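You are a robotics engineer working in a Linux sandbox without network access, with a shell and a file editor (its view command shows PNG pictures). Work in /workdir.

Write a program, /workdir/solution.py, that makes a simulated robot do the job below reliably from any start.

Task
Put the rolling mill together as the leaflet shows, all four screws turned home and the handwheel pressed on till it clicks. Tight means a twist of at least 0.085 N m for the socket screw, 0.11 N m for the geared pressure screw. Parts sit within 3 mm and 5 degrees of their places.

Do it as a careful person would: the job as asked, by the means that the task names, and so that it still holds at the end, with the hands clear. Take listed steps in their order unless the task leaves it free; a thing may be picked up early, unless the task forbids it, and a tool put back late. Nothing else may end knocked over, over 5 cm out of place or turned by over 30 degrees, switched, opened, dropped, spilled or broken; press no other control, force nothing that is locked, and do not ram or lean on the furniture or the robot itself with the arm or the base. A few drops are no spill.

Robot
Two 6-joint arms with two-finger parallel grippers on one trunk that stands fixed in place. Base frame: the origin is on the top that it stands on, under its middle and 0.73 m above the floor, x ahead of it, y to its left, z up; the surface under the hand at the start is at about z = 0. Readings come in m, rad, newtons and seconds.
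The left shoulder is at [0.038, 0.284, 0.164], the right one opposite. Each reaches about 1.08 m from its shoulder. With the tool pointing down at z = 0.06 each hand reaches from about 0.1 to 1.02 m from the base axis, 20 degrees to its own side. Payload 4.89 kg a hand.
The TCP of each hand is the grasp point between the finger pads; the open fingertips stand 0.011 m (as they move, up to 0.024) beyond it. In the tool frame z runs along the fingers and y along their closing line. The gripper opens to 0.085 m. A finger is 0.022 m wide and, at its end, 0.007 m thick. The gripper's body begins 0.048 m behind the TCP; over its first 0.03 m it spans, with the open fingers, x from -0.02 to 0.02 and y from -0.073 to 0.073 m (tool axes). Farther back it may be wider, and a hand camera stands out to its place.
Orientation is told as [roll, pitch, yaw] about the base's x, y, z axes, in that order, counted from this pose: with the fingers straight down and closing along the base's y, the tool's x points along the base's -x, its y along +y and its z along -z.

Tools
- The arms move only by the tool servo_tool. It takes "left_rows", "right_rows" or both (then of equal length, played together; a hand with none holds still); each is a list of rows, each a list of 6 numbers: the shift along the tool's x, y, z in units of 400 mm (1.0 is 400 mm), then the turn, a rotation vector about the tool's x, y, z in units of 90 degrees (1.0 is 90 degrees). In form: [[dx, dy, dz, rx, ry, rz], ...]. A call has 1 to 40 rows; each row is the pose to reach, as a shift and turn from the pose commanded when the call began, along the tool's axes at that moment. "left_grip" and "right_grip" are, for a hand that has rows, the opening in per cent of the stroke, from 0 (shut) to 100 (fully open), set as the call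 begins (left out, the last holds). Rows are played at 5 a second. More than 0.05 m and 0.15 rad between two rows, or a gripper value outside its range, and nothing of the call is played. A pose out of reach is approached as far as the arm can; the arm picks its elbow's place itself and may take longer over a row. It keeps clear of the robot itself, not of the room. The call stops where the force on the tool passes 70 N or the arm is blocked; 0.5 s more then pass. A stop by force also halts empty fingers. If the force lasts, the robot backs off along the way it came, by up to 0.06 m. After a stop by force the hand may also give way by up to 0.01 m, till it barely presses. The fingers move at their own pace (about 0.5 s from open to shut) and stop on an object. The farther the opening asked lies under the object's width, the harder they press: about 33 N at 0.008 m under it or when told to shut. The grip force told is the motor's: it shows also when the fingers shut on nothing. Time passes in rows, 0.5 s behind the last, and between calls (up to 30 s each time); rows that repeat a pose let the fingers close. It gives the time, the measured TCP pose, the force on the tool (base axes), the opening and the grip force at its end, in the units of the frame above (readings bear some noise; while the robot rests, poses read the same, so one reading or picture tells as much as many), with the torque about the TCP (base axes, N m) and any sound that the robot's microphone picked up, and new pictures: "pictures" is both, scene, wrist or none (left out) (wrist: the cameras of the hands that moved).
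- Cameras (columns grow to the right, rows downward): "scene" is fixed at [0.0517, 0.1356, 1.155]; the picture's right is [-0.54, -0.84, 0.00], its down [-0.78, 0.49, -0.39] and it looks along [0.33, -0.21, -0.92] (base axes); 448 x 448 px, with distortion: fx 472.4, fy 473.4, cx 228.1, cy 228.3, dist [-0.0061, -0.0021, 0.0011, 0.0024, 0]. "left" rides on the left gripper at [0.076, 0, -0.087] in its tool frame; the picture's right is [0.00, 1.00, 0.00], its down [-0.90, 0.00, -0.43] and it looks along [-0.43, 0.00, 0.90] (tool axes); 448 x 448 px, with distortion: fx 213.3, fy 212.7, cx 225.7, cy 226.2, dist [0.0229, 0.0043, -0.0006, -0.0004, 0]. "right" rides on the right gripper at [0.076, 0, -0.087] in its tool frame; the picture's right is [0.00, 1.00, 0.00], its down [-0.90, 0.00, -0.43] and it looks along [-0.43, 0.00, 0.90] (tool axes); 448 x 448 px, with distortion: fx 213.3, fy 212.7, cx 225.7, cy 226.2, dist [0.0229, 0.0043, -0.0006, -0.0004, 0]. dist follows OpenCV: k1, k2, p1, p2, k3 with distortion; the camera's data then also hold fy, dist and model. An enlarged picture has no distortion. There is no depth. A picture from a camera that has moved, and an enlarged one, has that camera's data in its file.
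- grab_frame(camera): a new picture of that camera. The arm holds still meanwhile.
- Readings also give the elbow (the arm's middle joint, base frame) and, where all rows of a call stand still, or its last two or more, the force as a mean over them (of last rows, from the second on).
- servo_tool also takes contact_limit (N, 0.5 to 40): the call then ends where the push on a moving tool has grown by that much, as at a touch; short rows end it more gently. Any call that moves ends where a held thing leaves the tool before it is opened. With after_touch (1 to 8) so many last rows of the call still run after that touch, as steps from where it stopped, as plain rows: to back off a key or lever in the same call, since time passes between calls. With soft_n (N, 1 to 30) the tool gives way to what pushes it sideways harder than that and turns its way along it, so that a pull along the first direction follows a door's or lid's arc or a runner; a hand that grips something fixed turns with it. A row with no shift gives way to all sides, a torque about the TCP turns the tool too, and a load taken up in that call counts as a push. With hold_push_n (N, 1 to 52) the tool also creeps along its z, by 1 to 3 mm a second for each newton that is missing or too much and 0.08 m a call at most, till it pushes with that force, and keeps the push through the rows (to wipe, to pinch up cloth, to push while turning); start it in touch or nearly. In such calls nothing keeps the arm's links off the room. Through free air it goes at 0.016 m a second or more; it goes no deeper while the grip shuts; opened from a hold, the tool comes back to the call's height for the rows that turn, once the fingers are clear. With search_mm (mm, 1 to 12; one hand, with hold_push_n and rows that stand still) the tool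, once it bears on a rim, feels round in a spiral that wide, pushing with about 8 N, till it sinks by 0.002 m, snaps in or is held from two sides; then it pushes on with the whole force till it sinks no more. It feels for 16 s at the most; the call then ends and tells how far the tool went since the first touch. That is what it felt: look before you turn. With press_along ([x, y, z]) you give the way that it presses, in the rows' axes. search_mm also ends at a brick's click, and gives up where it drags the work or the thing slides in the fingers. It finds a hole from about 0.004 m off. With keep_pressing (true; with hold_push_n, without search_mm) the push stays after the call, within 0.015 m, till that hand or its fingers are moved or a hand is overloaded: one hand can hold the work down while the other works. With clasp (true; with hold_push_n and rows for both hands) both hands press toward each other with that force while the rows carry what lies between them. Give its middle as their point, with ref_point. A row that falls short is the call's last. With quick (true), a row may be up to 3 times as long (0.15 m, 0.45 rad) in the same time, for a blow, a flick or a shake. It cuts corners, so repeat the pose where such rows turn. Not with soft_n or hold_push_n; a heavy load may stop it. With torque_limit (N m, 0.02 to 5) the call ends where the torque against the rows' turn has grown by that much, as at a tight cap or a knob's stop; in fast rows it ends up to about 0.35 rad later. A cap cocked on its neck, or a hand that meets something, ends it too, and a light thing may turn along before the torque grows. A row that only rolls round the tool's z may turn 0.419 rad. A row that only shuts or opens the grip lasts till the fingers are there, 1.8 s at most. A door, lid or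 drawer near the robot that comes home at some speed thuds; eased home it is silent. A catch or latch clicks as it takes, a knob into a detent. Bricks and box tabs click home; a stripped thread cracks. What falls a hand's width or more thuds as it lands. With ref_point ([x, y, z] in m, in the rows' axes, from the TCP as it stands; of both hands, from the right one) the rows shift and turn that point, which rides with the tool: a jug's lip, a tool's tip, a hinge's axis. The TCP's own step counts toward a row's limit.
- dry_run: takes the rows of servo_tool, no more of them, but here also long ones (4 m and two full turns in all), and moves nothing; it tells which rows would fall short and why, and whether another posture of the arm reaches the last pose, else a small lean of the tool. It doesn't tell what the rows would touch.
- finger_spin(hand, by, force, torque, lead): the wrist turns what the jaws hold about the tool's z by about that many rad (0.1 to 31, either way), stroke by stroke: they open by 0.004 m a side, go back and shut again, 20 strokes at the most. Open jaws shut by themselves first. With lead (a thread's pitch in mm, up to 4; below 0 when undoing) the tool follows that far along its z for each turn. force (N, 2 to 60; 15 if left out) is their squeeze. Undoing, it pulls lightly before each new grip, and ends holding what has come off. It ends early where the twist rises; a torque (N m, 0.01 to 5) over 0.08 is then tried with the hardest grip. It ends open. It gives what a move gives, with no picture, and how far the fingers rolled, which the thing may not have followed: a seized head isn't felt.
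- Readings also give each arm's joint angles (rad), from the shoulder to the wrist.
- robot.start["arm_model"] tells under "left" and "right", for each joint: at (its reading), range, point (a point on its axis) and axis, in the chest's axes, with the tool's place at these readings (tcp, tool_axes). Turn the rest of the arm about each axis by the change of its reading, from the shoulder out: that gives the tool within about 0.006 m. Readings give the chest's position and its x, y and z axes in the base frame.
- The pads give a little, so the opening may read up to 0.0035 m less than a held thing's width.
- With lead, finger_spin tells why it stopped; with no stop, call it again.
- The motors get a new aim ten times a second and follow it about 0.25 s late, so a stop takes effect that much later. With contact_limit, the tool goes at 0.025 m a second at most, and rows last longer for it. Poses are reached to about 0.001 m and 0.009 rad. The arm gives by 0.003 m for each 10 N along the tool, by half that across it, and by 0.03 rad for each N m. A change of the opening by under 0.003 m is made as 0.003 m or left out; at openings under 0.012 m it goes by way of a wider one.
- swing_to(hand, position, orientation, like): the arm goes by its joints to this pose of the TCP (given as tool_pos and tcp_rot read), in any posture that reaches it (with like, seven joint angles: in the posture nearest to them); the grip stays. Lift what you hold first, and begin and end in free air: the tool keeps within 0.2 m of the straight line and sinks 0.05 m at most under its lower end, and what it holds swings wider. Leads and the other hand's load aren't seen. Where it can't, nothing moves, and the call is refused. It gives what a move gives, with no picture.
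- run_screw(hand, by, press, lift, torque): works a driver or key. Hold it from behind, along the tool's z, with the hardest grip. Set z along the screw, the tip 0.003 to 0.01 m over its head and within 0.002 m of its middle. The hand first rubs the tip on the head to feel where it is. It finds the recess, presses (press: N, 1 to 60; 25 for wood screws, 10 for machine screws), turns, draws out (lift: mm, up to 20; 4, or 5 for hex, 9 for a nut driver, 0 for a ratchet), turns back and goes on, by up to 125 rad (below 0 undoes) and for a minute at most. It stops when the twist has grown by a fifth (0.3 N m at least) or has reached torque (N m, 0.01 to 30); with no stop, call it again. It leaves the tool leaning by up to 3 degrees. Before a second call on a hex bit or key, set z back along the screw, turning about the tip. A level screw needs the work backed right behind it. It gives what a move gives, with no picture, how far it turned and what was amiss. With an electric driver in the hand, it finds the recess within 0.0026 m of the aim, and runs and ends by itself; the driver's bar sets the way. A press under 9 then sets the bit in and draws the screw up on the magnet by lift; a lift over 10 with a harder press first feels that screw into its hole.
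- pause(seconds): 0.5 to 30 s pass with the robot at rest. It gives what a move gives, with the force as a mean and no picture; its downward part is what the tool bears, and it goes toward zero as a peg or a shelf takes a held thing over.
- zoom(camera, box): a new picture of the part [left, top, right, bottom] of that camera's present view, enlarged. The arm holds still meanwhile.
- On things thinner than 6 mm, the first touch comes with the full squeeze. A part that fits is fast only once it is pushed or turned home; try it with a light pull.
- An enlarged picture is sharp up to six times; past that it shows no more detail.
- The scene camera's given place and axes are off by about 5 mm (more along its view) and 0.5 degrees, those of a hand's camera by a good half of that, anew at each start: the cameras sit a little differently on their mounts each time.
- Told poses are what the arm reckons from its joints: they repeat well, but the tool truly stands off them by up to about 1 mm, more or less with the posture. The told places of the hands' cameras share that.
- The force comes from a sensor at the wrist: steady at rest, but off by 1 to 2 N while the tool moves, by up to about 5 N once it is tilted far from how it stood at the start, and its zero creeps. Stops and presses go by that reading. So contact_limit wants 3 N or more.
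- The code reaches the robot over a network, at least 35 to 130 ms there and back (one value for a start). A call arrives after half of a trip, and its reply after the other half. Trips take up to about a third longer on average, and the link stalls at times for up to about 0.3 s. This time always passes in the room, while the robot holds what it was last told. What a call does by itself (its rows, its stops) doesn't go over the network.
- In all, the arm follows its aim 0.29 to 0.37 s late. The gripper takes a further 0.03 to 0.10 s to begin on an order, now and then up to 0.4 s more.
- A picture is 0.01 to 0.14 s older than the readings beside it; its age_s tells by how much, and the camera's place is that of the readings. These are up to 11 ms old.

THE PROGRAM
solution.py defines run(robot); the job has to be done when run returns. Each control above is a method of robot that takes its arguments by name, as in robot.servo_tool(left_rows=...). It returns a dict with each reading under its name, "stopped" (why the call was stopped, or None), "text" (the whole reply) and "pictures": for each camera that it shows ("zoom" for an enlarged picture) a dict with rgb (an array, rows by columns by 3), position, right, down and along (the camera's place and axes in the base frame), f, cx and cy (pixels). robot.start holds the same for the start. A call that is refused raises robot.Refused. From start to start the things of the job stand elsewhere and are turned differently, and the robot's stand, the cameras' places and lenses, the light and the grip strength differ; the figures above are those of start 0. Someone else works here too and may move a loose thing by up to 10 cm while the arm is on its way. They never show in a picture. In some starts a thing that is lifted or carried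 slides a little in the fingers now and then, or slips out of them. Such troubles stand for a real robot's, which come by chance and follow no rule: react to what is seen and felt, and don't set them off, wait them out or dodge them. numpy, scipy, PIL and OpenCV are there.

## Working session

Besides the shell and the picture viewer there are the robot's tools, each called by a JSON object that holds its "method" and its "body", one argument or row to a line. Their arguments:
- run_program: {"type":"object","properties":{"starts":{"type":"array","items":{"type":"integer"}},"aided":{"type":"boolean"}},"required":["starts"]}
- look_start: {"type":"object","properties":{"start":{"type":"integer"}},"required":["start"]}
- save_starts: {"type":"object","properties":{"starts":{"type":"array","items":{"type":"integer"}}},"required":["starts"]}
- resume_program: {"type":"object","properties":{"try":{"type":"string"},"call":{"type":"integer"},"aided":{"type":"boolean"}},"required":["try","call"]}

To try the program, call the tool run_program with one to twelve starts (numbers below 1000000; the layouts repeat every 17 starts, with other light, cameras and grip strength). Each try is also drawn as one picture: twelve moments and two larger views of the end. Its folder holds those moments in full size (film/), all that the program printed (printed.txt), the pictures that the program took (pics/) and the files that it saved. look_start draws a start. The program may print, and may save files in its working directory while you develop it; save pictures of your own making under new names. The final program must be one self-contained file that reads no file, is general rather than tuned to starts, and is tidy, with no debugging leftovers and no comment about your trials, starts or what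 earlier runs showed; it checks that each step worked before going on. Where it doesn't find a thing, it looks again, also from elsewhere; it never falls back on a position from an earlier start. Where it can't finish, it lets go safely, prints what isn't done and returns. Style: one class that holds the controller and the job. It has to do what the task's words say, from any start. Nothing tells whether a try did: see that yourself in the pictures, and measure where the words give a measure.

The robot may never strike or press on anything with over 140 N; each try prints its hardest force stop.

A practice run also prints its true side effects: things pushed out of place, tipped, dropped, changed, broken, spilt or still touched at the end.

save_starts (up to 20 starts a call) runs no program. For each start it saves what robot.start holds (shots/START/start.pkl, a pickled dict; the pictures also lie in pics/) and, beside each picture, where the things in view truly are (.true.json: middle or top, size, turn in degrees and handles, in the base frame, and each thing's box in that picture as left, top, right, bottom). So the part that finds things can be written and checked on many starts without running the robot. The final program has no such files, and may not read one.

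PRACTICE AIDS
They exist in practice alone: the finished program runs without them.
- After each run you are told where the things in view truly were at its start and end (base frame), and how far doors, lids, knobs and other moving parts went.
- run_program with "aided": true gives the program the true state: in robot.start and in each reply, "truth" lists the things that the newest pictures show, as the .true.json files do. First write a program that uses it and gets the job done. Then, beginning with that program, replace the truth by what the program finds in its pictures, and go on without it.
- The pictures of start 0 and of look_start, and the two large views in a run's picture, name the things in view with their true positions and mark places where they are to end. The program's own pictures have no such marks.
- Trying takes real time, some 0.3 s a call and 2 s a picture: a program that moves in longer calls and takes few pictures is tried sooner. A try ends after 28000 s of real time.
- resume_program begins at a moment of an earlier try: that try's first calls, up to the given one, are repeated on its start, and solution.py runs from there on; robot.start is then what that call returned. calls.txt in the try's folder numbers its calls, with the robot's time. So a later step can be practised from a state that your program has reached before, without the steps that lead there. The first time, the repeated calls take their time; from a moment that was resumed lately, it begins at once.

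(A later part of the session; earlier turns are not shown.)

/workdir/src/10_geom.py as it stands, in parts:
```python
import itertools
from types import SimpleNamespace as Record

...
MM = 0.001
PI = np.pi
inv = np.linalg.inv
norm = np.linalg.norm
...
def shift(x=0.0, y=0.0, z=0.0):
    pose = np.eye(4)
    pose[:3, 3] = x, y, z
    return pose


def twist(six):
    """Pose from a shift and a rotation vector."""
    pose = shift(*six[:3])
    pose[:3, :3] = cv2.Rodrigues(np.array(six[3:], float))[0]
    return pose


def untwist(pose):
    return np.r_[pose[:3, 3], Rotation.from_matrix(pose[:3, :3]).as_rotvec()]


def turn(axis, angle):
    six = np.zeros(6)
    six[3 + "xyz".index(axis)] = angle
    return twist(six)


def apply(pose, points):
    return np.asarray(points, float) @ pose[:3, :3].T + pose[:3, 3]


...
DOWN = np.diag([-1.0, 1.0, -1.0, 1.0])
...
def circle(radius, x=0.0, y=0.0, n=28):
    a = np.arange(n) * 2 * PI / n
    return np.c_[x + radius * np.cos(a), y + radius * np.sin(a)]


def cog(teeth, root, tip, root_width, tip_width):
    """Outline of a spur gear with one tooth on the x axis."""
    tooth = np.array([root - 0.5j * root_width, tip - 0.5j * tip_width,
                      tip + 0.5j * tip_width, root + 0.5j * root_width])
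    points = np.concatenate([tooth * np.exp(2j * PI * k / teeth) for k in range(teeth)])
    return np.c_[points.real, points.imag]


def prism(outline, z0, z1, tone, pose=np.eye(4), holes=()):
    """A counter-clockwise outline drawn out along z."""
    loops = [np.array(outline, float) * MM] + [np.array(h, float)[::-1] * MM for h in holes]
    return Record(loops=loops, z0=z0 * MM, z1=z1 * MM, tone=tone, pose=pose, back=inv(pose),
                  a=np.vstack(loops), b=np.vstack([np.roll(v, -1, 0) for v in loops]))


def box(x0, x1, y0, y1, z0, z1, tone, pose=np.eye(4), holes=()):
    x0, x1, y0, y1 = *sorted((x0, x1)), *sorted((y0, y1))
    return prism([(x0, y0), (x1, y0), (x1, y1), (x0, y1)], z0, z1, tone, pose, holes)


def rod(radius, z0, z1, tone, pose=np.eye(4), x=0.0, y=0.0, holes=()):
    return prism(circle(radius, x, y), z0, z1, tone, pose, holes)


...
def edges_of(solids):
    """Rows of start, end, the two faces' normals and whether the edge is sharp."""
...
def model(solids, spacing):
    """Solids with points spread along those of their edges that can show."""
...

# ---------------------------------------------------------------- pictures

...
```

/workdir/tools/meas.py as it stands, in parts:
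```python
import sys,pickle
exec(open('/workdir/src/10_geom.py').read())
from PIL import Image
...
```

View /workdir/v/a.png

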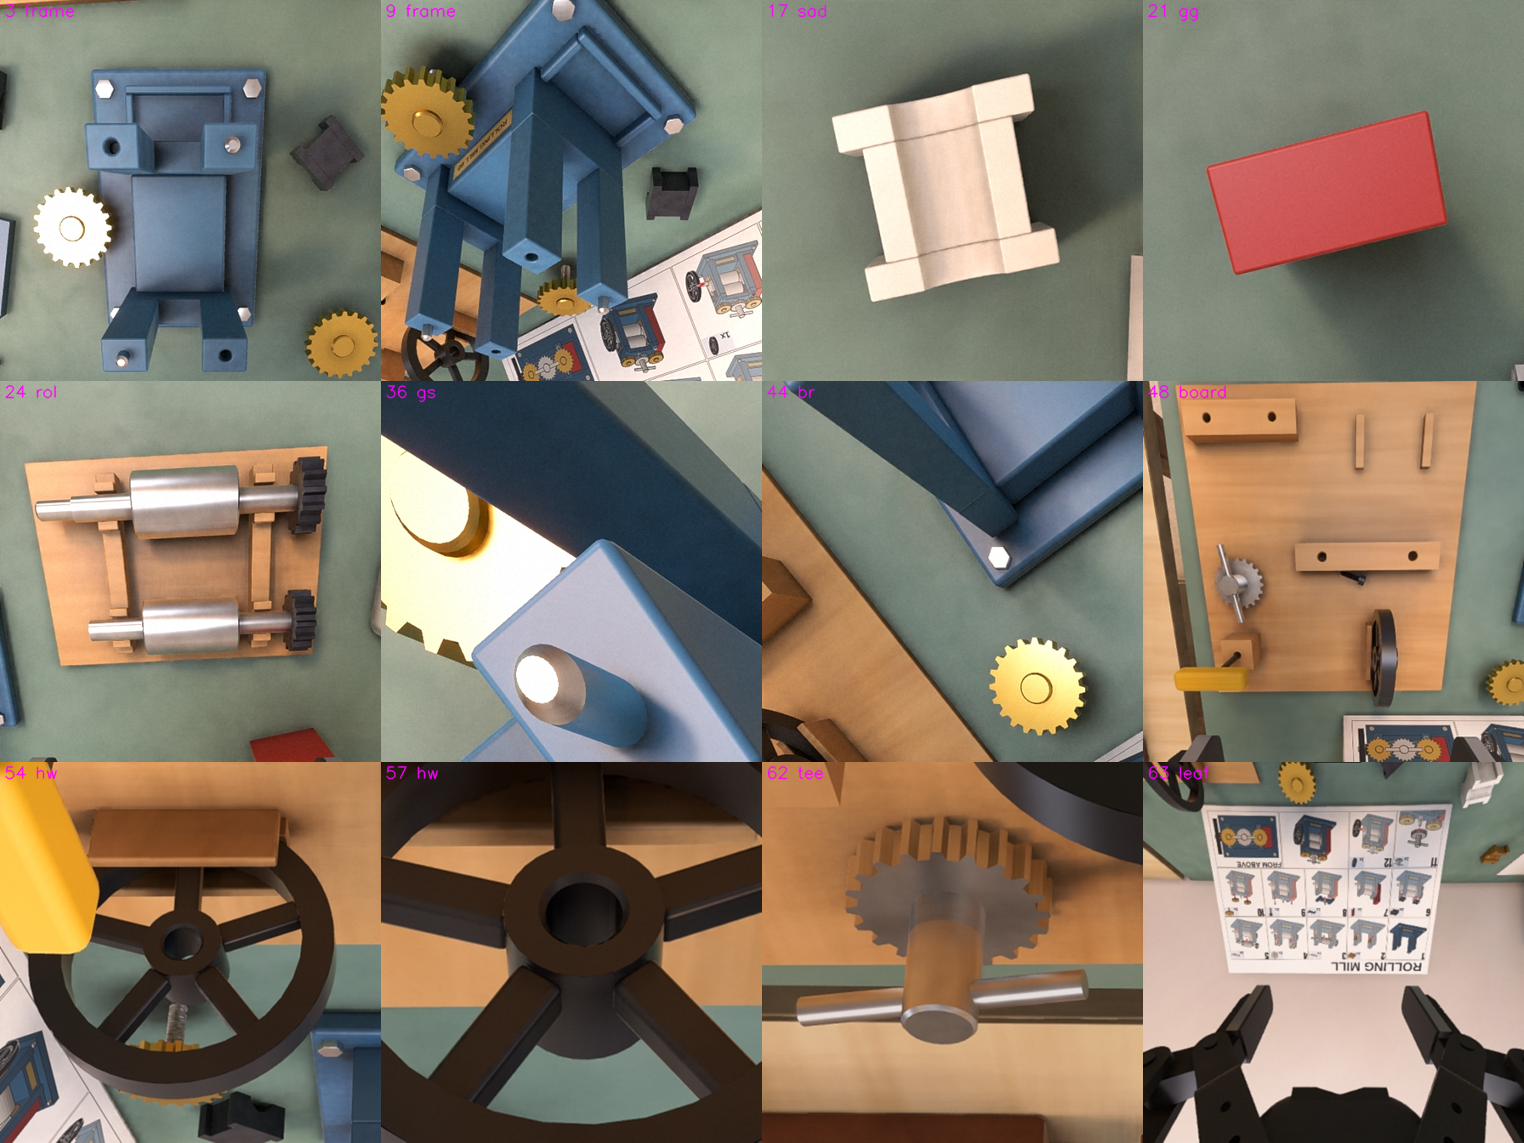

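View /workdir/v/b.png

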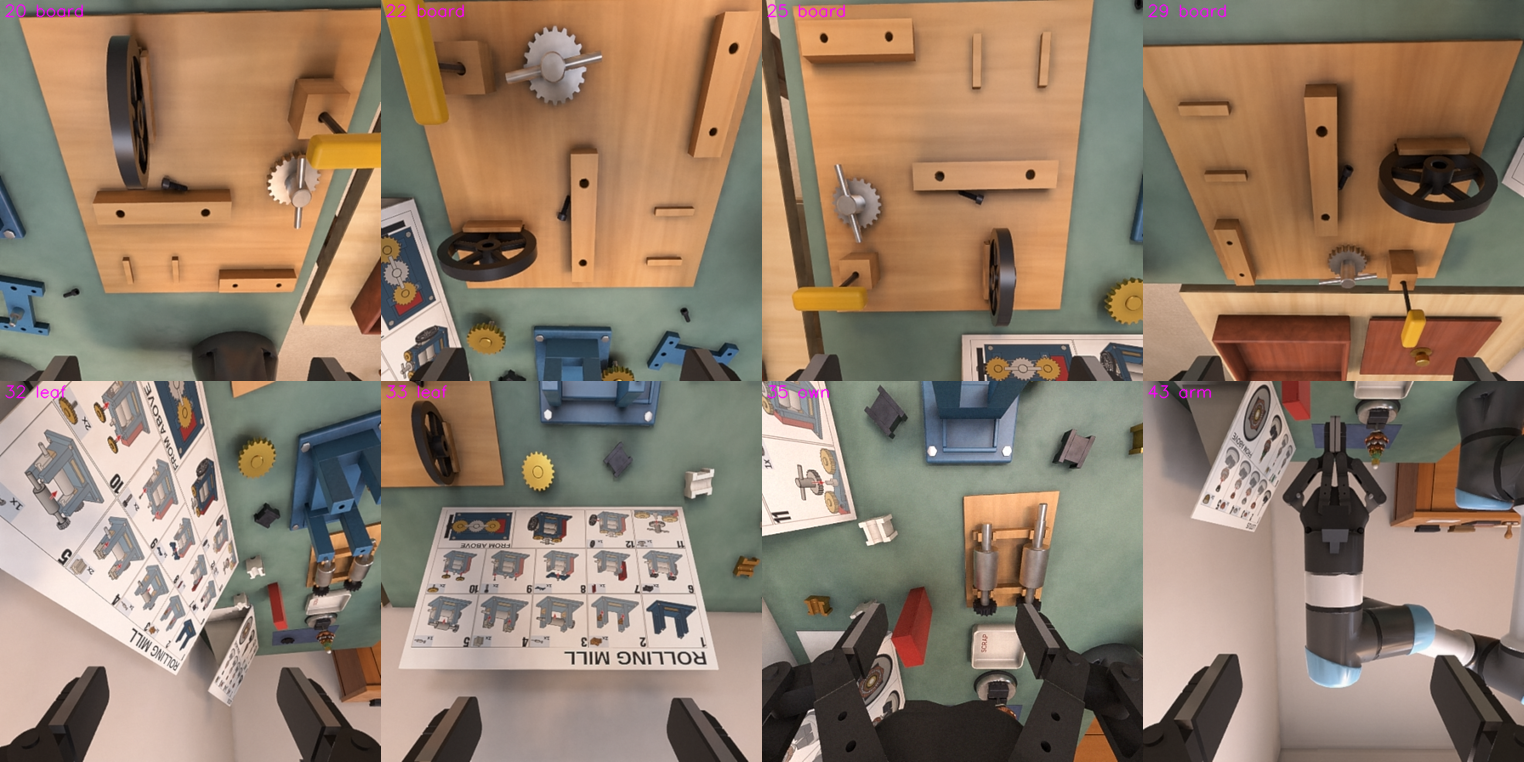

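```bash
cd /workdir; python - <<'E'
import pickle,numpy as np
from PIL import Image
L=pickle.load(open('runs/005_start0/log.pkl','rb'))
ims=[L[i]['pic']['rgb'][::-1,::-1] for i in (72,73,74,75,77,78)]
Image.fromarray(np.vstack([np.hstack(ims[:3]),np.hstack(ims[3:])])).save('v/a.png')
E
```

```text
(no output)
```

View /workdir/v/a.png

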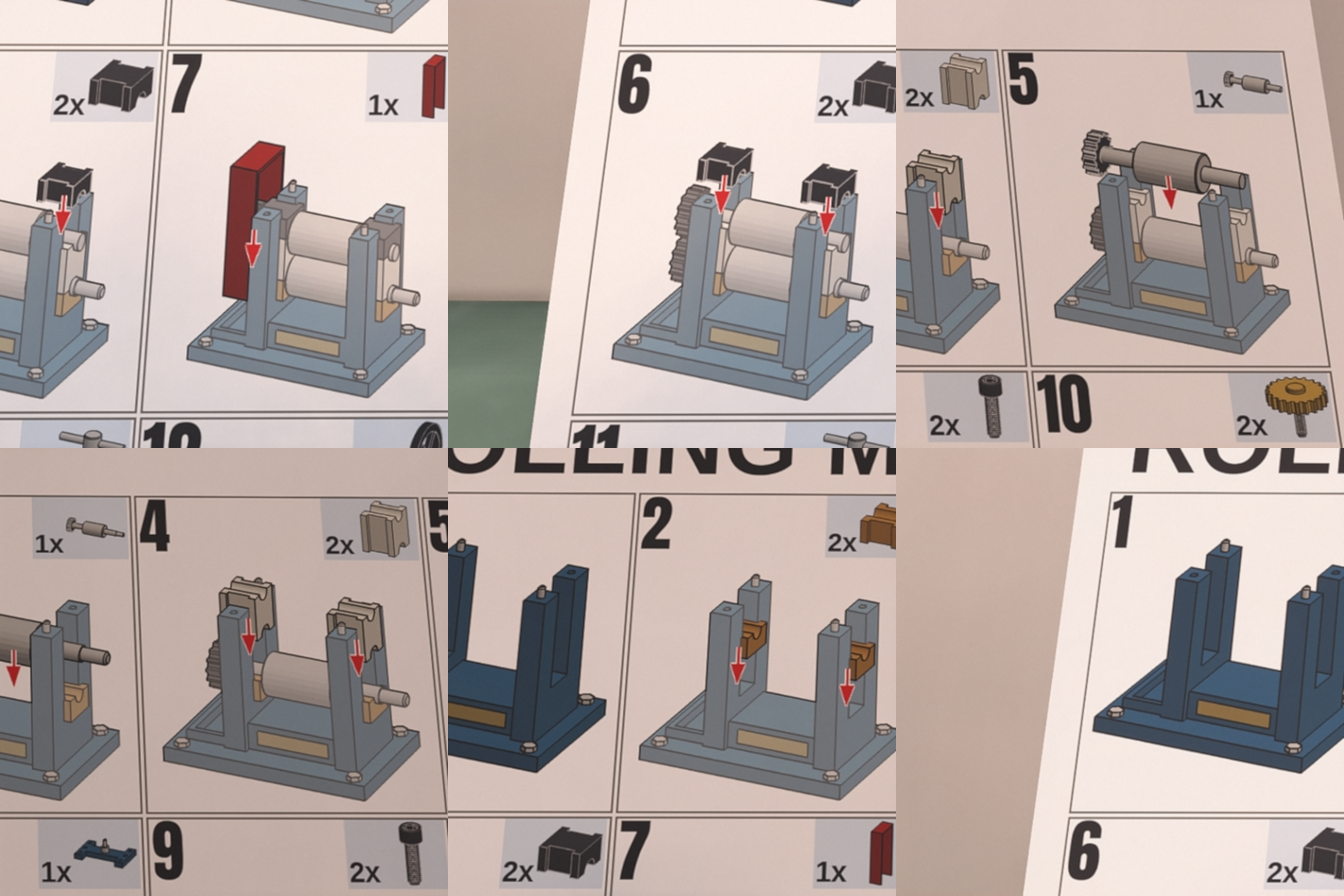

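```bash
cd /workdir; python - <<'E'
import pickle,numpy as np
from PIL import Image
L=pickle.load(open('runs/005_start0/log.pkl','rb'))
ims=[L[i]['pic']['rgb'][::-1,::-1] for i in (64,65,66,67,68,69,70,71)]
Image.fromarray(np.vstack([np.hstack(ims[:4]),np.hstack(ims[4:])])).resize((1434,717),Image.LANCZOS).save('v/a.png')
E
```

```text
(no output)
```

View /workdir/v/a.png

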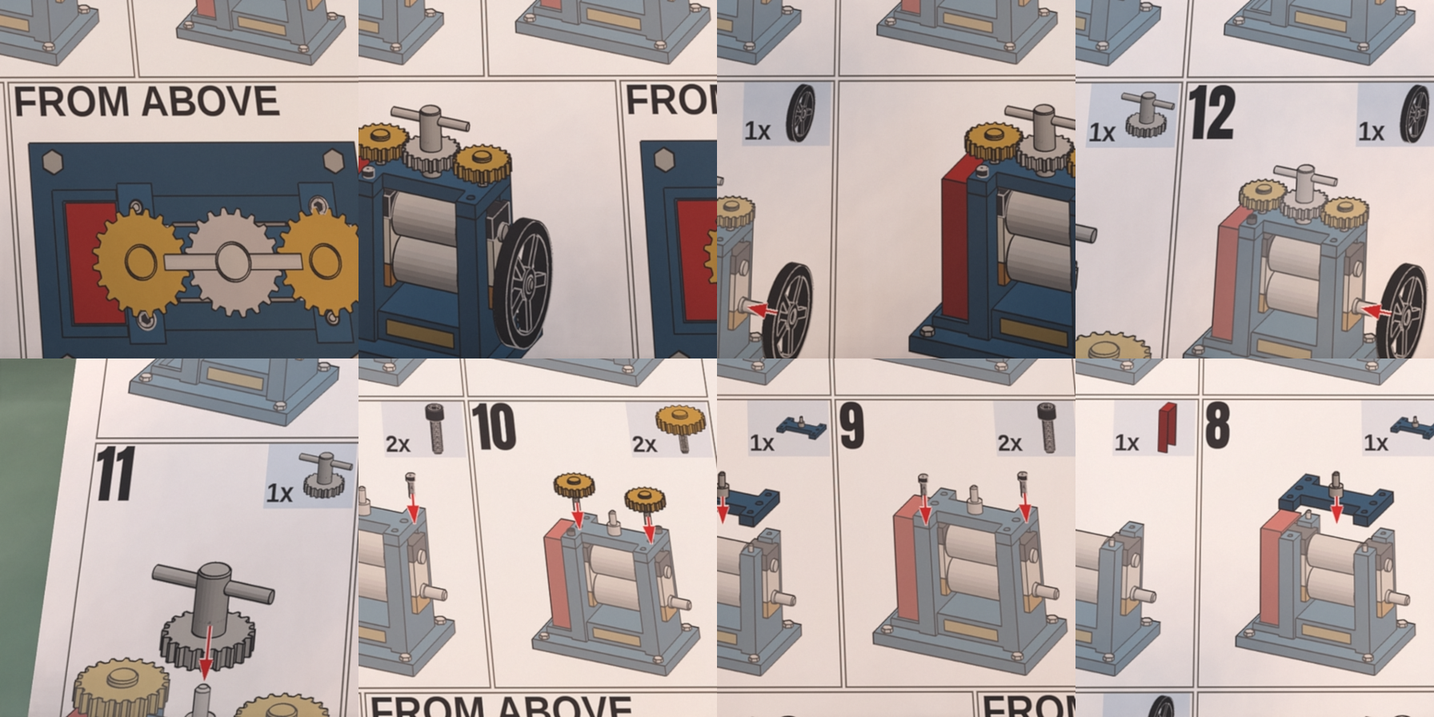

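```bash
cd /workdir; python - <<'E'
s=open('src/10_geom.py').read()
s=s.replace("import itertools\n","import functools\nimport itertools\n")
i=s.index("# ---------------------------------------------------------------- pictures")
open('src/10_geom.py','w').write(s[:i]+'''# ---------------------------------------------------------------- distances

def body(solids, spacing):
    """Solids taken as boxes and cylinders, with points along their edges."""
    places, halves, rounds, points = [], [], [], []
    for solid in solids:
        low, high = np.r_[solid.a.min(0), solid.z0], np.r_[solid.a.max(0), solid.z1]
        half, place = (high - low) / 2, solid.pose @ shift(*(low + high) / 2)
        radii = norm(solid.loops[0] - (low + high)[:2] / 2, axis=1)
        is_round = len(radii) > 8 and radii.min() > 0.8 * radii.max()
        ticks = [np.linspace(-h, h, int(np.ceil(2 * h / (spacing * MM))) + 1) for h in half]
        if is_round:
            ring = circle(half[0], n=max(3 * len(ticks[0]), 8))
            grid = np.c_[np.tile(ring, (len(ticks[2]), 1)), np.repeat(ticks[2], len(ring))]
        else:
            grid = np.vstack([list(itertools.product(*(t if k == axis else t[[0, -1]] for k, t in enumerate(ticks))))
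                              for axis in range(3)])
        places.append(place)
        halves.append(half)
        rounds.append(is_round)
        points.append(apply(place, grid))
    return Record(places=np.array(places), halves=np.array(halves), rounds=np.array(rounds), points=np.vstack(points),
                  counts=np.array([len(p) for p in points]))


def gather(placed):
    """One body from pairs of a body and its pose."""
    return Record(places=np.vstack([pose @ b.places for b, pose in placed]),
                  points=np.vstack([apply(pose, b.points) for b, pose in placed]),
                  **{key: np.concatenate([getattr(b, key) for b, _ in placed]) for key in ("halves", "rounds", "counts")})


def distances(bulk, points, which=slice(None)):
    """Signed distance of each point (columns) from each of the body's solids (rows)."""
    places, halves, rounds = bulk.places[which], bulk.halves[which], bulk.rounds[which]
    p = (points - places[:, None, :3, 3]) @ places[:, :3, :3]
    q = np.abs(p) - halves[:, None]
    q[rounds, :, 0] = np.hypot(p[rounds, :, 0], p[rounds, :, 1]) - halves[rounds, :1]
    q[rounds, :, 1] = -1.0
    return norm(q.clip(0), axis=2) + q.max(2).clip(None, 0)


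def gap(a, b, enough):
    """The distance between two bodies, as far as it is under enough."""
    near = distances(b, a.places[:, :3, 3]) - norm(a.halves, axis=1) < enough
    if not near.any():
        return enough
    of_a, of_b = near.any(0), near.any(1)
    return min(enough, distances(b, a.points[np.repeat(of_a, a.counts)], of_b).min(),
               distances(a, b.points[np.repeat(of_b, b.counts)], of_a).min())


''')
open('src/15_pictures.py','w').write(s[i:]+"\n\n")
E
cat > src/20_arm.py <<'E'
# ---------------------------------------------------------------- the arms

HANDS = ("left", "right")
MIRROR = {"left": np.eye(4), "right": np.diag([1.0, -1.0, 1.0, 1.0])}
SHOULDER = np.array([0.06, 0.42, 0.164])
UPPER_ARM, FOREARM, WRIST_OFFSET, WRIST, HAND = 0.425, 0.392, 0.134, 0.1, 0.242
JOINT_LOW = np.array([-2.967, -1.658, 0.035, -1.152, -2.967, -3.054])
JOINT_HIGH = np.array([2.967, 1.955, 2.862, 4.765, 2.967, 3.054])
ROW_UNITS = np.array([0.4] * 3 + [PI / 2] * 3)
CAMERA = np.array([0.076, 0.0, -0.087])
UP = np.array([0.0, 0.0, 1.0])


def cross(a, b):
    return np.array([a[1] * b[2] - a[2] * b[1], a[2] * b[0] - a[0] * b[2], a[0] * b[1] - a[1] * b[0]])


def joints(hand, tool, margin=0.0):
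    """Joint angles for a tool pose with the elbow up, or None where there are none."""
    tool = MIRROR[hand] @ tool @ MIRROR[hand]
    x, z = tool[:3, 0], tool[:3, 2]
    wrist = tool[:3, 3] - HAND * z - SHOULDER
    radius = np.hypot(wrist[0], wrist[1])
    if radius < WRIST_OFFSET + 0.03:
        return None
    pan = -np.arctan2(wrist[1], wrist[0]) - np.arcsin(WRIST_OFFSET / radius)
    out, side = np.array([np.cos(pan), -np.sin(pan), 0.0]), np.array([np.sin(pan), np.cos(pan), 0.0])
    link = cross(z, side)
    if norm(link) < 0.25:
        return None
    link /= norm(link)
    far, high = (wrist - WRIST * link) @ out, wrist[2] - WRIST * link[2]
    bend = (far ** 2 + high ** 2 - UPPER_ARM ** 2 - FOREARM ** 2) / (2 * UPPER_ARM * FOREARM)
    if abs(bend) > 1:
        return None
    elbow = np.arccos(bend)
    lift = np.arctan2(far, high) - np.arctan2(FOREARM * np.sin(elbow), UPPER_ARM + FOREARM * bend)
    pitch = (lift + elbow + PI / 2 - np.arctan2(link @ out, link[2]) - JOINT_LOW[3]) % (2 * PI) + JOINT_LOW[3]
    q = np.array([pan, lift, elbow, pitch, np.arccos(-z @ side), np.arctan2(cross(link, x) @ z, -link @ x)])
    slack = margin * np.array([1, 1, 2, 1, 1, 1])
    return q if (q > JOINT_LOW + slack).all() and (q < JOINT_HIGH - margin).all() else None


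def posture(hand, q):
    """The tool's pose at these joint angles, and points down the middle of the forearm and wrist."""
    out, side = np.array([np.cos(q[0]), -np.sin(q[0]), 0.0]), np.array([np.sin(q[0]), np.cos(q[0]), 0.0])
    upper, fore, link = (np.sin(a) * out + np.cos(a) * UP for a in (q[1], q[1] + q[2], q[1] + q[2] - q[3] + PI / 2))
    z = np.sin(q[4]) * cross(side, link) - np.cos(q[4]) * side
    x = np.sin(q[5]) * cross(z, link) - np.cos(q[5]) * link
    elbow = SHOULDER + UPPER_ARM * upper
    first = elbow + FOREARM * fore
    second = first - WRIST_OFFSET * side
    third = second + WRIST * link
    tool = shift(*third + HAND * z)
    tool[:3, :3] = np.column_stack([x, cross(z, x), z])
    spine = np.vstack([np.linspace(elbow, first, 8), first + 0.02 * side, (first + second) / 2, second,
                       second - 0.025 * link, third, third - 0.025 * z, third + 0.05 * z, third + 0.1 * z])
    return MIRROR[hand] @ tool @ MIRROR[hand], apply(MIRROR[hand], spine)


def fingertip(width):
    """How far the fingertips stand beyond the TCP at this opening (both in mm)."""
    return 24 - 13 * ((width / 2 - 4) / 38.5) ** 2


def gripper_solids(width, grow=0.0):
    half, tip = width / 2, fingertip(width)
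    span = max(62, half + 31)
    extents = [(-20, 20, -span, span, -95, -48), (-30, 30, -40, 40, -100, -78), (-59, -30, -18, 18, -120, -78),
               (60, 100, -18, 18, -118, -79), (30, 62, -18, 18, -125, -98)]
    for s in (1, -1):
        extents += [(-11, 11, *sorted((s * half, s * (half + 7.5))), tip - 6, tip),
                    (-11, 11, *sorted((s * half, s * (half + 13.5))), tip - 38, tip - 6),
                    (-19, 19, *sorted((s * half, s * (half + 30))), tip - 55, tip - 38),
                    (-20, 20, *sorted((s * 13, s * (half + 31))), -48, min(tip - 50, -30))]
    return [box(*np.add(e, [-grow, grow] * 3), "black") for e in extents] + [rod(40, -150, -95, "black")]


@functools.cache
def gripper(width):
    return body(gripper_solids(width), 7)


def spaced(poses, metres, radians):
    """Evenly spread poses along a dense path, no further apart than given; the first is left out."""
    steps = np.array([untwist(inv(a) @ b) for a, b in zip(poses, poses[1:])])
    run = np.r_[0, np.cumsum(np.maximum(norm(steps[:, :3], axis=1) / metres, norm(steps[:, 3:], axis=1) / radians))]
    marks = np.interp(np.linspace(0, run[-1], int(run[-1]) + 2)[1:], run, np.arange(len(poses)))
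    index = np.minimum(marks.astype(int), len(steps) - 1)
    return [poses[i] @ twist(steps[i] * (m - i)) for i, m in zip(index, marks)]


def sweep(hand, start, goal):
    """The tool's path when all joints turn evenly, or None."""
    a, b = joints(hand, start), joints(hand, goal)
    if a is None or b is None:
        return None
    return [posture(hand, q)[0] for q in np.linspace(a, b, 3 + int(8 * np.abs(b - a).max()))]


def viewpoint(target, distance, yaw, tilt):
    """Tool pose whose camera sees the target, clear of the fingers, from that far and that much off the vertical."""
    tool = turn("z", yaw) @ turn("y", 0.1 - tilt) @ DOWN
    tool[:3, 3] = target - tool[:3, :3] @ (CAMERA + distance * np.array([-np.sin(0.1), 0.0, np.cos(0.1)]))
    return tool


def upright(x, y, z, yaw=0.0):
    return shift(x, y, z) @ turn("z", yaw) @ DOWN


E
cat > src/30_parts.py <<'E'
# ---------------------------------------------------------------- the mill and what stands around it (mm)

X, Y, Z = np.eye(3)
SIDE_ON = turn("x", PI / 2)
ALONG_Y = turn("x", -PI / 2)


def at(x, y, z):
    return shift(x * MM, y * MM, z * MM)


def spins(axis, count):
    return [turn(axis, 2 * PI * k / count) for k in range(count)]


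def grips(centre, across, toward, width, depths, leans, mounts=False, cost=0.0):
    """Grasps that close along across, the fingertips a depth past centre, leaned (degrees) about the closing line."""
    found = []
    for lean, (rank, depth), sign in itertools.product(leans, enumerate(depths), (1, -1)):
        z = apply(twist([0, 0, 0, *across * np.radians(lean)]), toward)
        pose = at(*centre + z * (depth - fingertip(width)))
        pose[:3, :3] = np.column_stack([cross(sign * across, z), sign * across, z])
        found.append(Record(pose=pose, width=width, mounts=mounts, cost=cost + 0.4 * rank + mounts * abs(lean) / 30))
    return found


def kind(name, solids, spacing=2.0, grasps=(), symmetries=(np.eye(4),), rests=(np.eye(4),), **more):
    bulk = body(solids, 6)
    low, high = bulk.points.min(0), bulk.points.max(0)
    rests = [shift(z=-apply(rest, np.vstack([edges_of(solids)[:, :3]]))[:, 2].min()) @ rest for rest in rests]
    return Record(name=name, solids=solids, shape=model(solids, spacing), bulk=bulk, centre=(low + high) / 2,
                  radius=norm(bulk.points - (low + high) / 2, axis=1).max(), grasps=grasps, symmetries=symmetries,
                  rests=rests, **more)


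ALL_ROUND = range(-180, 180, 15)
ON_SIX_SIDES = [np.eye(4), turn("y", PI / 2), turn("x", PI / 2), turn("y", PI)]


def slider(name, height, top, bottom, tone, hold, **more):
    """One of the flanged blocks that slide between the posts; its grooves run along y."""
    arc = circle(7.4, n=12)[:7]

    def outline(half):
        return [(-half, 0), *(arc[::-1] if bottom else []), (half, 0),
                (half, height), *(arc * [1, -1] + [0, height] if top else []), (-half, height)]

    solids = [prism(outline(13), -9.6, 9.6, tone, SIDE_ON), prism(outline(17), 9.6, 15.5, tone, SIDE_ON),
              prism(outline(17), -15.5, -9.6, tone, SIDE_ON)]
    middle = Z * height / 2
    grasps = grips(Z * height, Y, -Z, 31, [hold], [0], True) + grips(middle, Y, -Z, 31, [4, 0, -4], ALL_ROUND)
    grasps += grips(middle + 10 * Y, X, -Z, 34, [4, 0, -4], ALL_ROUND, cost=1.0)
    flips = [np.eye(4)] + [at(0, 0, height) @ turn("x", PI)] * (top and bottom)
    return kind(name, solids, 1.5, grasps, [s @ f for s in spins("z", 2) for f in flips],
                ON_SIX_SIDES[:3 if top and bottom else 4], **more)


def roller(name, stub, **more):
    solids = [rod(18, -30, 30, "steel", ALONG_Y), rod(7, -66, 65, "steel", ALONG_Y),
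              rod(19.5, 65, 77, "black", ALONG_Y)] + [rod(6, -87, -66, "steel", ALONG_Y)] * stub
    grasps = grips(0 * Z, X, -Z, 36, [10, 7], [0], True) + grips(0 * Z, X, -Z, 36, [7], [-45, -30, -15, 15, 30, 45])
    return kind(name, solids, 2.5, grasps, spins("y", 24), **more)


def guard():
    solids = [prism([(27, -13), (27, 13), (-27, 13), (-27, -13), (-24.3, -13), (-24.3, 10.3), (24.3, 10.3),
                     (24.3, -13)], 0, 115.3, "red"), box(-27, 27, -13, 13, 115.3, 118, "red")]
    grasps = grips(118 * Z, X, -Z, 54, [22], [0], True) + grips(104 * Z, X, -Z, 54, [6, 2], range(-105, 106, 15))
    rests = [np.eye(4), turn("x", PI / 2), turn("x", -PI / 2), turn("y", PI / 2)]
    return kind("guard", solids, 3.0, grasps, rests=rests, entry=113, free=126, drop=0)


def bridge():
    solids = [box(-16, 16, -38, 38, 0, 12, "blue"), rod(8, 12, 24, "steel"), rod(4, 24, 40, "steel")]
    for y in (-47, 47):
        holes = [circle(3.4, -25, y, 16), circle(4.2, 0, y, 16), circle(3.4, 25, y, 16)]
        solids.append(box(-36, 36, y - 9, y + 9, 0, 12, "blue", holes=holes))
    grasps = grips(6 * Z, X, -Z, 32, [4, 2], [0], True) + grips(6 * Z, X, -Z, 32, [-1, -3], [-45, -30, -15, 15, 30, 45])
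    return kind("bridge", solids, 2.0, grasps, spins("z", 2), entry=9, free=9, drop=0)


def socket_screw():
    solids = [rod(3, 0, 20, "black"), rod(5, 20, 26, "black")]
    grasps = []
    for lean, sideways in itertools.product((30, 45, 60, 75), (0, 1)):
        for grasp in grips(23 * Z, Y, -Z, 10, [0], [lean], True):
            slant = np.radians(lean)
            low = 3.2 - 1.0 * sideways
            down = apply(turn("y", slant), -Z) * [-1, 1, 1]
            grasps.append(grasp)
    return kind("socket screw", solids, 0.8, grasps, spins("z", 24), [turn("y", np.radians(84.3))],
                entry=20, free=20, drop=8)


def geared_screw():
    solids = [rod(4, 0, 30, "steel"), prism(cog(20, 21.6, 24.6, 4, 2), 30, 40, "brass"), rod(8, 40, 42, "brass")]
    grasps = grips(35 * Z, Y, -Z, 45, [5], [0], True) + grips(35 * Z, Y, -Z, 45, [4], [-60, -45, -30, -15, 15, 30, 45, 60])
    return kind("geared screw", solids, 1.5, grasps, spins("z", 24), [np.eye(4), turn("y", np.radians(57))],
                entry=18.5, free=18.5, drop=0)


def tee():
    solids = [prism(cog(20, 21.6, 24.6, 4, 2), 0, 10, "steel"), rod(8.5, 10, 42, "steel"),
              rod(3.5, -35, 35, "steel", at(0, 0, 35) @ ALONG_Y)]
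    grasps = grips(30 * Z, X, -Z, 17, [10], [0, -15, 15, -30, 30], True) + grips(30 * Z, X, -Z, 17, [6], [-45, 45])
    return kind("tee", solids, 1.5, grasps, spins("z", 2), entry=16, free=16, drop=0)


def wheel():
    solids = [prism(circle(47, n=48), -6, 6, "black", ALONG_Y, [circle(37, n=48)]),
              rod(12, -6, 14, "black", ALONG_Y, holes=[circle(6, n=16)])]
    grasps = grips(47 * Z, Y, -Z, 12, [14], [0], True)
    return kind("wheel", solids, 2.5, grasps, spins("y", 36), entry=21, free=21, drop=0)


def frame():
    solids = [box(-55, 55, -70, 100, 0, 10, "blue"), box(-30, 30, -38.3, 38.3, 10, 33, "blue"),
              box(-33.3, 33.3, 85, 90, 10, 14, "blue")]
    for s in (-1, 1):
        solids += [box(-35.7, 35.7, s * 38.3, s * 55.7, 10, 47.5, "blue"), box(s * 28.3, s * 33.3, 55.7, 85, 10, 14, "blue"),
                   box(s * 13.7, s * 35.7, s * 38.3, s * 55.7, 47.5, 127, "blue"), rod(3, 127, 135, "steel", x=s * 25, y=s * 47),
                   box(-s * 13.7, -s * 35.7, s * 38.3, s * 55.7, 47.5, 127, "blue", holes=[circle(3, -s * 25, s * 47, 16)])]
    return kind("frame", solids, 2.5)


def roller_rest():
    solids = [box(-66, 66, -99, 91, 0, 6, "wood")]
    for y in (-47, 47):
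        solids += [box(-55, 55, y - 5, y + 5, 6, 24, "wood")]
        solids += [box(x - 4, x + 4, y - 5, y + 5, 24, 32, "wood") for x in (-48, -24, 24, 48)]
    return kind("rest", solids, 4.0)


def board():
    solids = [box(-232, 54, -186, 77, 0, 6, "wood"), box(-105, -83, -75.5, 49.5, 6, 27, "wood"),
              box(-218, -192, -168.5, -82.5, 6, 18, "wood"), box(-208, -168, 37, 43, 6, 13, "wood"),
              box(-208, -168, -23, -17, 6, 13, "wood"), box(-17, 13, -156, -126, 6, 47, "wood"),
              box(-30, 30, -13, -7, 6, 24, "wood"), box(-30, 30, 7, 13, 6, 24, "wood")]
    return kind("board", solids, 5.0)


def hex_key():
    return kind("key", [rod(3, 0, 104, "black"), box(-8, 8, -28, 28, 104, 120, "yellow")], 3.0)


def leaflet():
    return kind("leaflet", [box(0, 4, -214, 214, 0, 303, "white", turn("y", 0.51))], 10.0)


KINDS = {k.name: k for k in (
    slider("bearing", 18, True, False, "bronze", 10, entry=79.5, free=89, drop=20),
    slider("saddle", 37, True, True, "white", 12, entry=61.5, free=71, drop=0),
    slider("block", 18, False, True, "black", 8, entry=24.5, free=34, drop=14),
    roller("long roller", True, entry=18, free=91, drop=0), roller("short roller", False, entry=18, free=54, drop=0),
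    guard(), bridge(), socket_screw(), geared_screw(), tee(), wheel(),
    frame(), roller_rest(), board(), hex_key(), leaflet())}

LEAFLET_ORDER = [
    ("bearing", at(0, 47, 47.5)), ("bearing", at(0, -47, 47.5)), ("long roller", at(0, 0, 65.5)),
    ("saddle", at(0, 47, 65.5)), ("saddle", at(0, -47, 65.5)), ("short roller", at(0, 0, 102.5)),
    ("block", at(0, 47, 102.5)), ("block", at(0, -47, 102.5)), ("guard", at(0, 71, 10)), ("bridge", at(0, 0, 127)),
    ("socket screw", at(-25, 47, 119)), ("socket screw", at(25, -47, 119)),
    ("geared screw", at(0, 47, 120.5)), ("geared screw", at(0, -47, 120.5)),
    ("tee", at(0, 0, 151)), ("wheel", at(0, -80, 65.5))]

ROBOT_AND_TABLE = gather([(body([box(-2000, 2000, -2000, 2000, -100, 0, "green")], 4000), np.eye(4)),
                          (body([rod(55, 0, 100, "black"), rod(45, 100, 900, "black")]
                                + [rod(80, 0, 240, "black", x=60, y=y) for y in (-420, 420)], 25), np.eye(4))])


E
python - <<'E'
import pickle,numpy as np
from PIL import Image
L=pickle.load(open('/workdir/runs/007_start0/log.pkl','rb'))
ims=[L[i]['pic']['rgb'] for i in (19,21,37,45)]
Image.fromarray(np.hstack(ims)).resize((1434,358),Image.LANCZOS).save('/workdir/v/a.png')
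E
```

```text
(no output)
```

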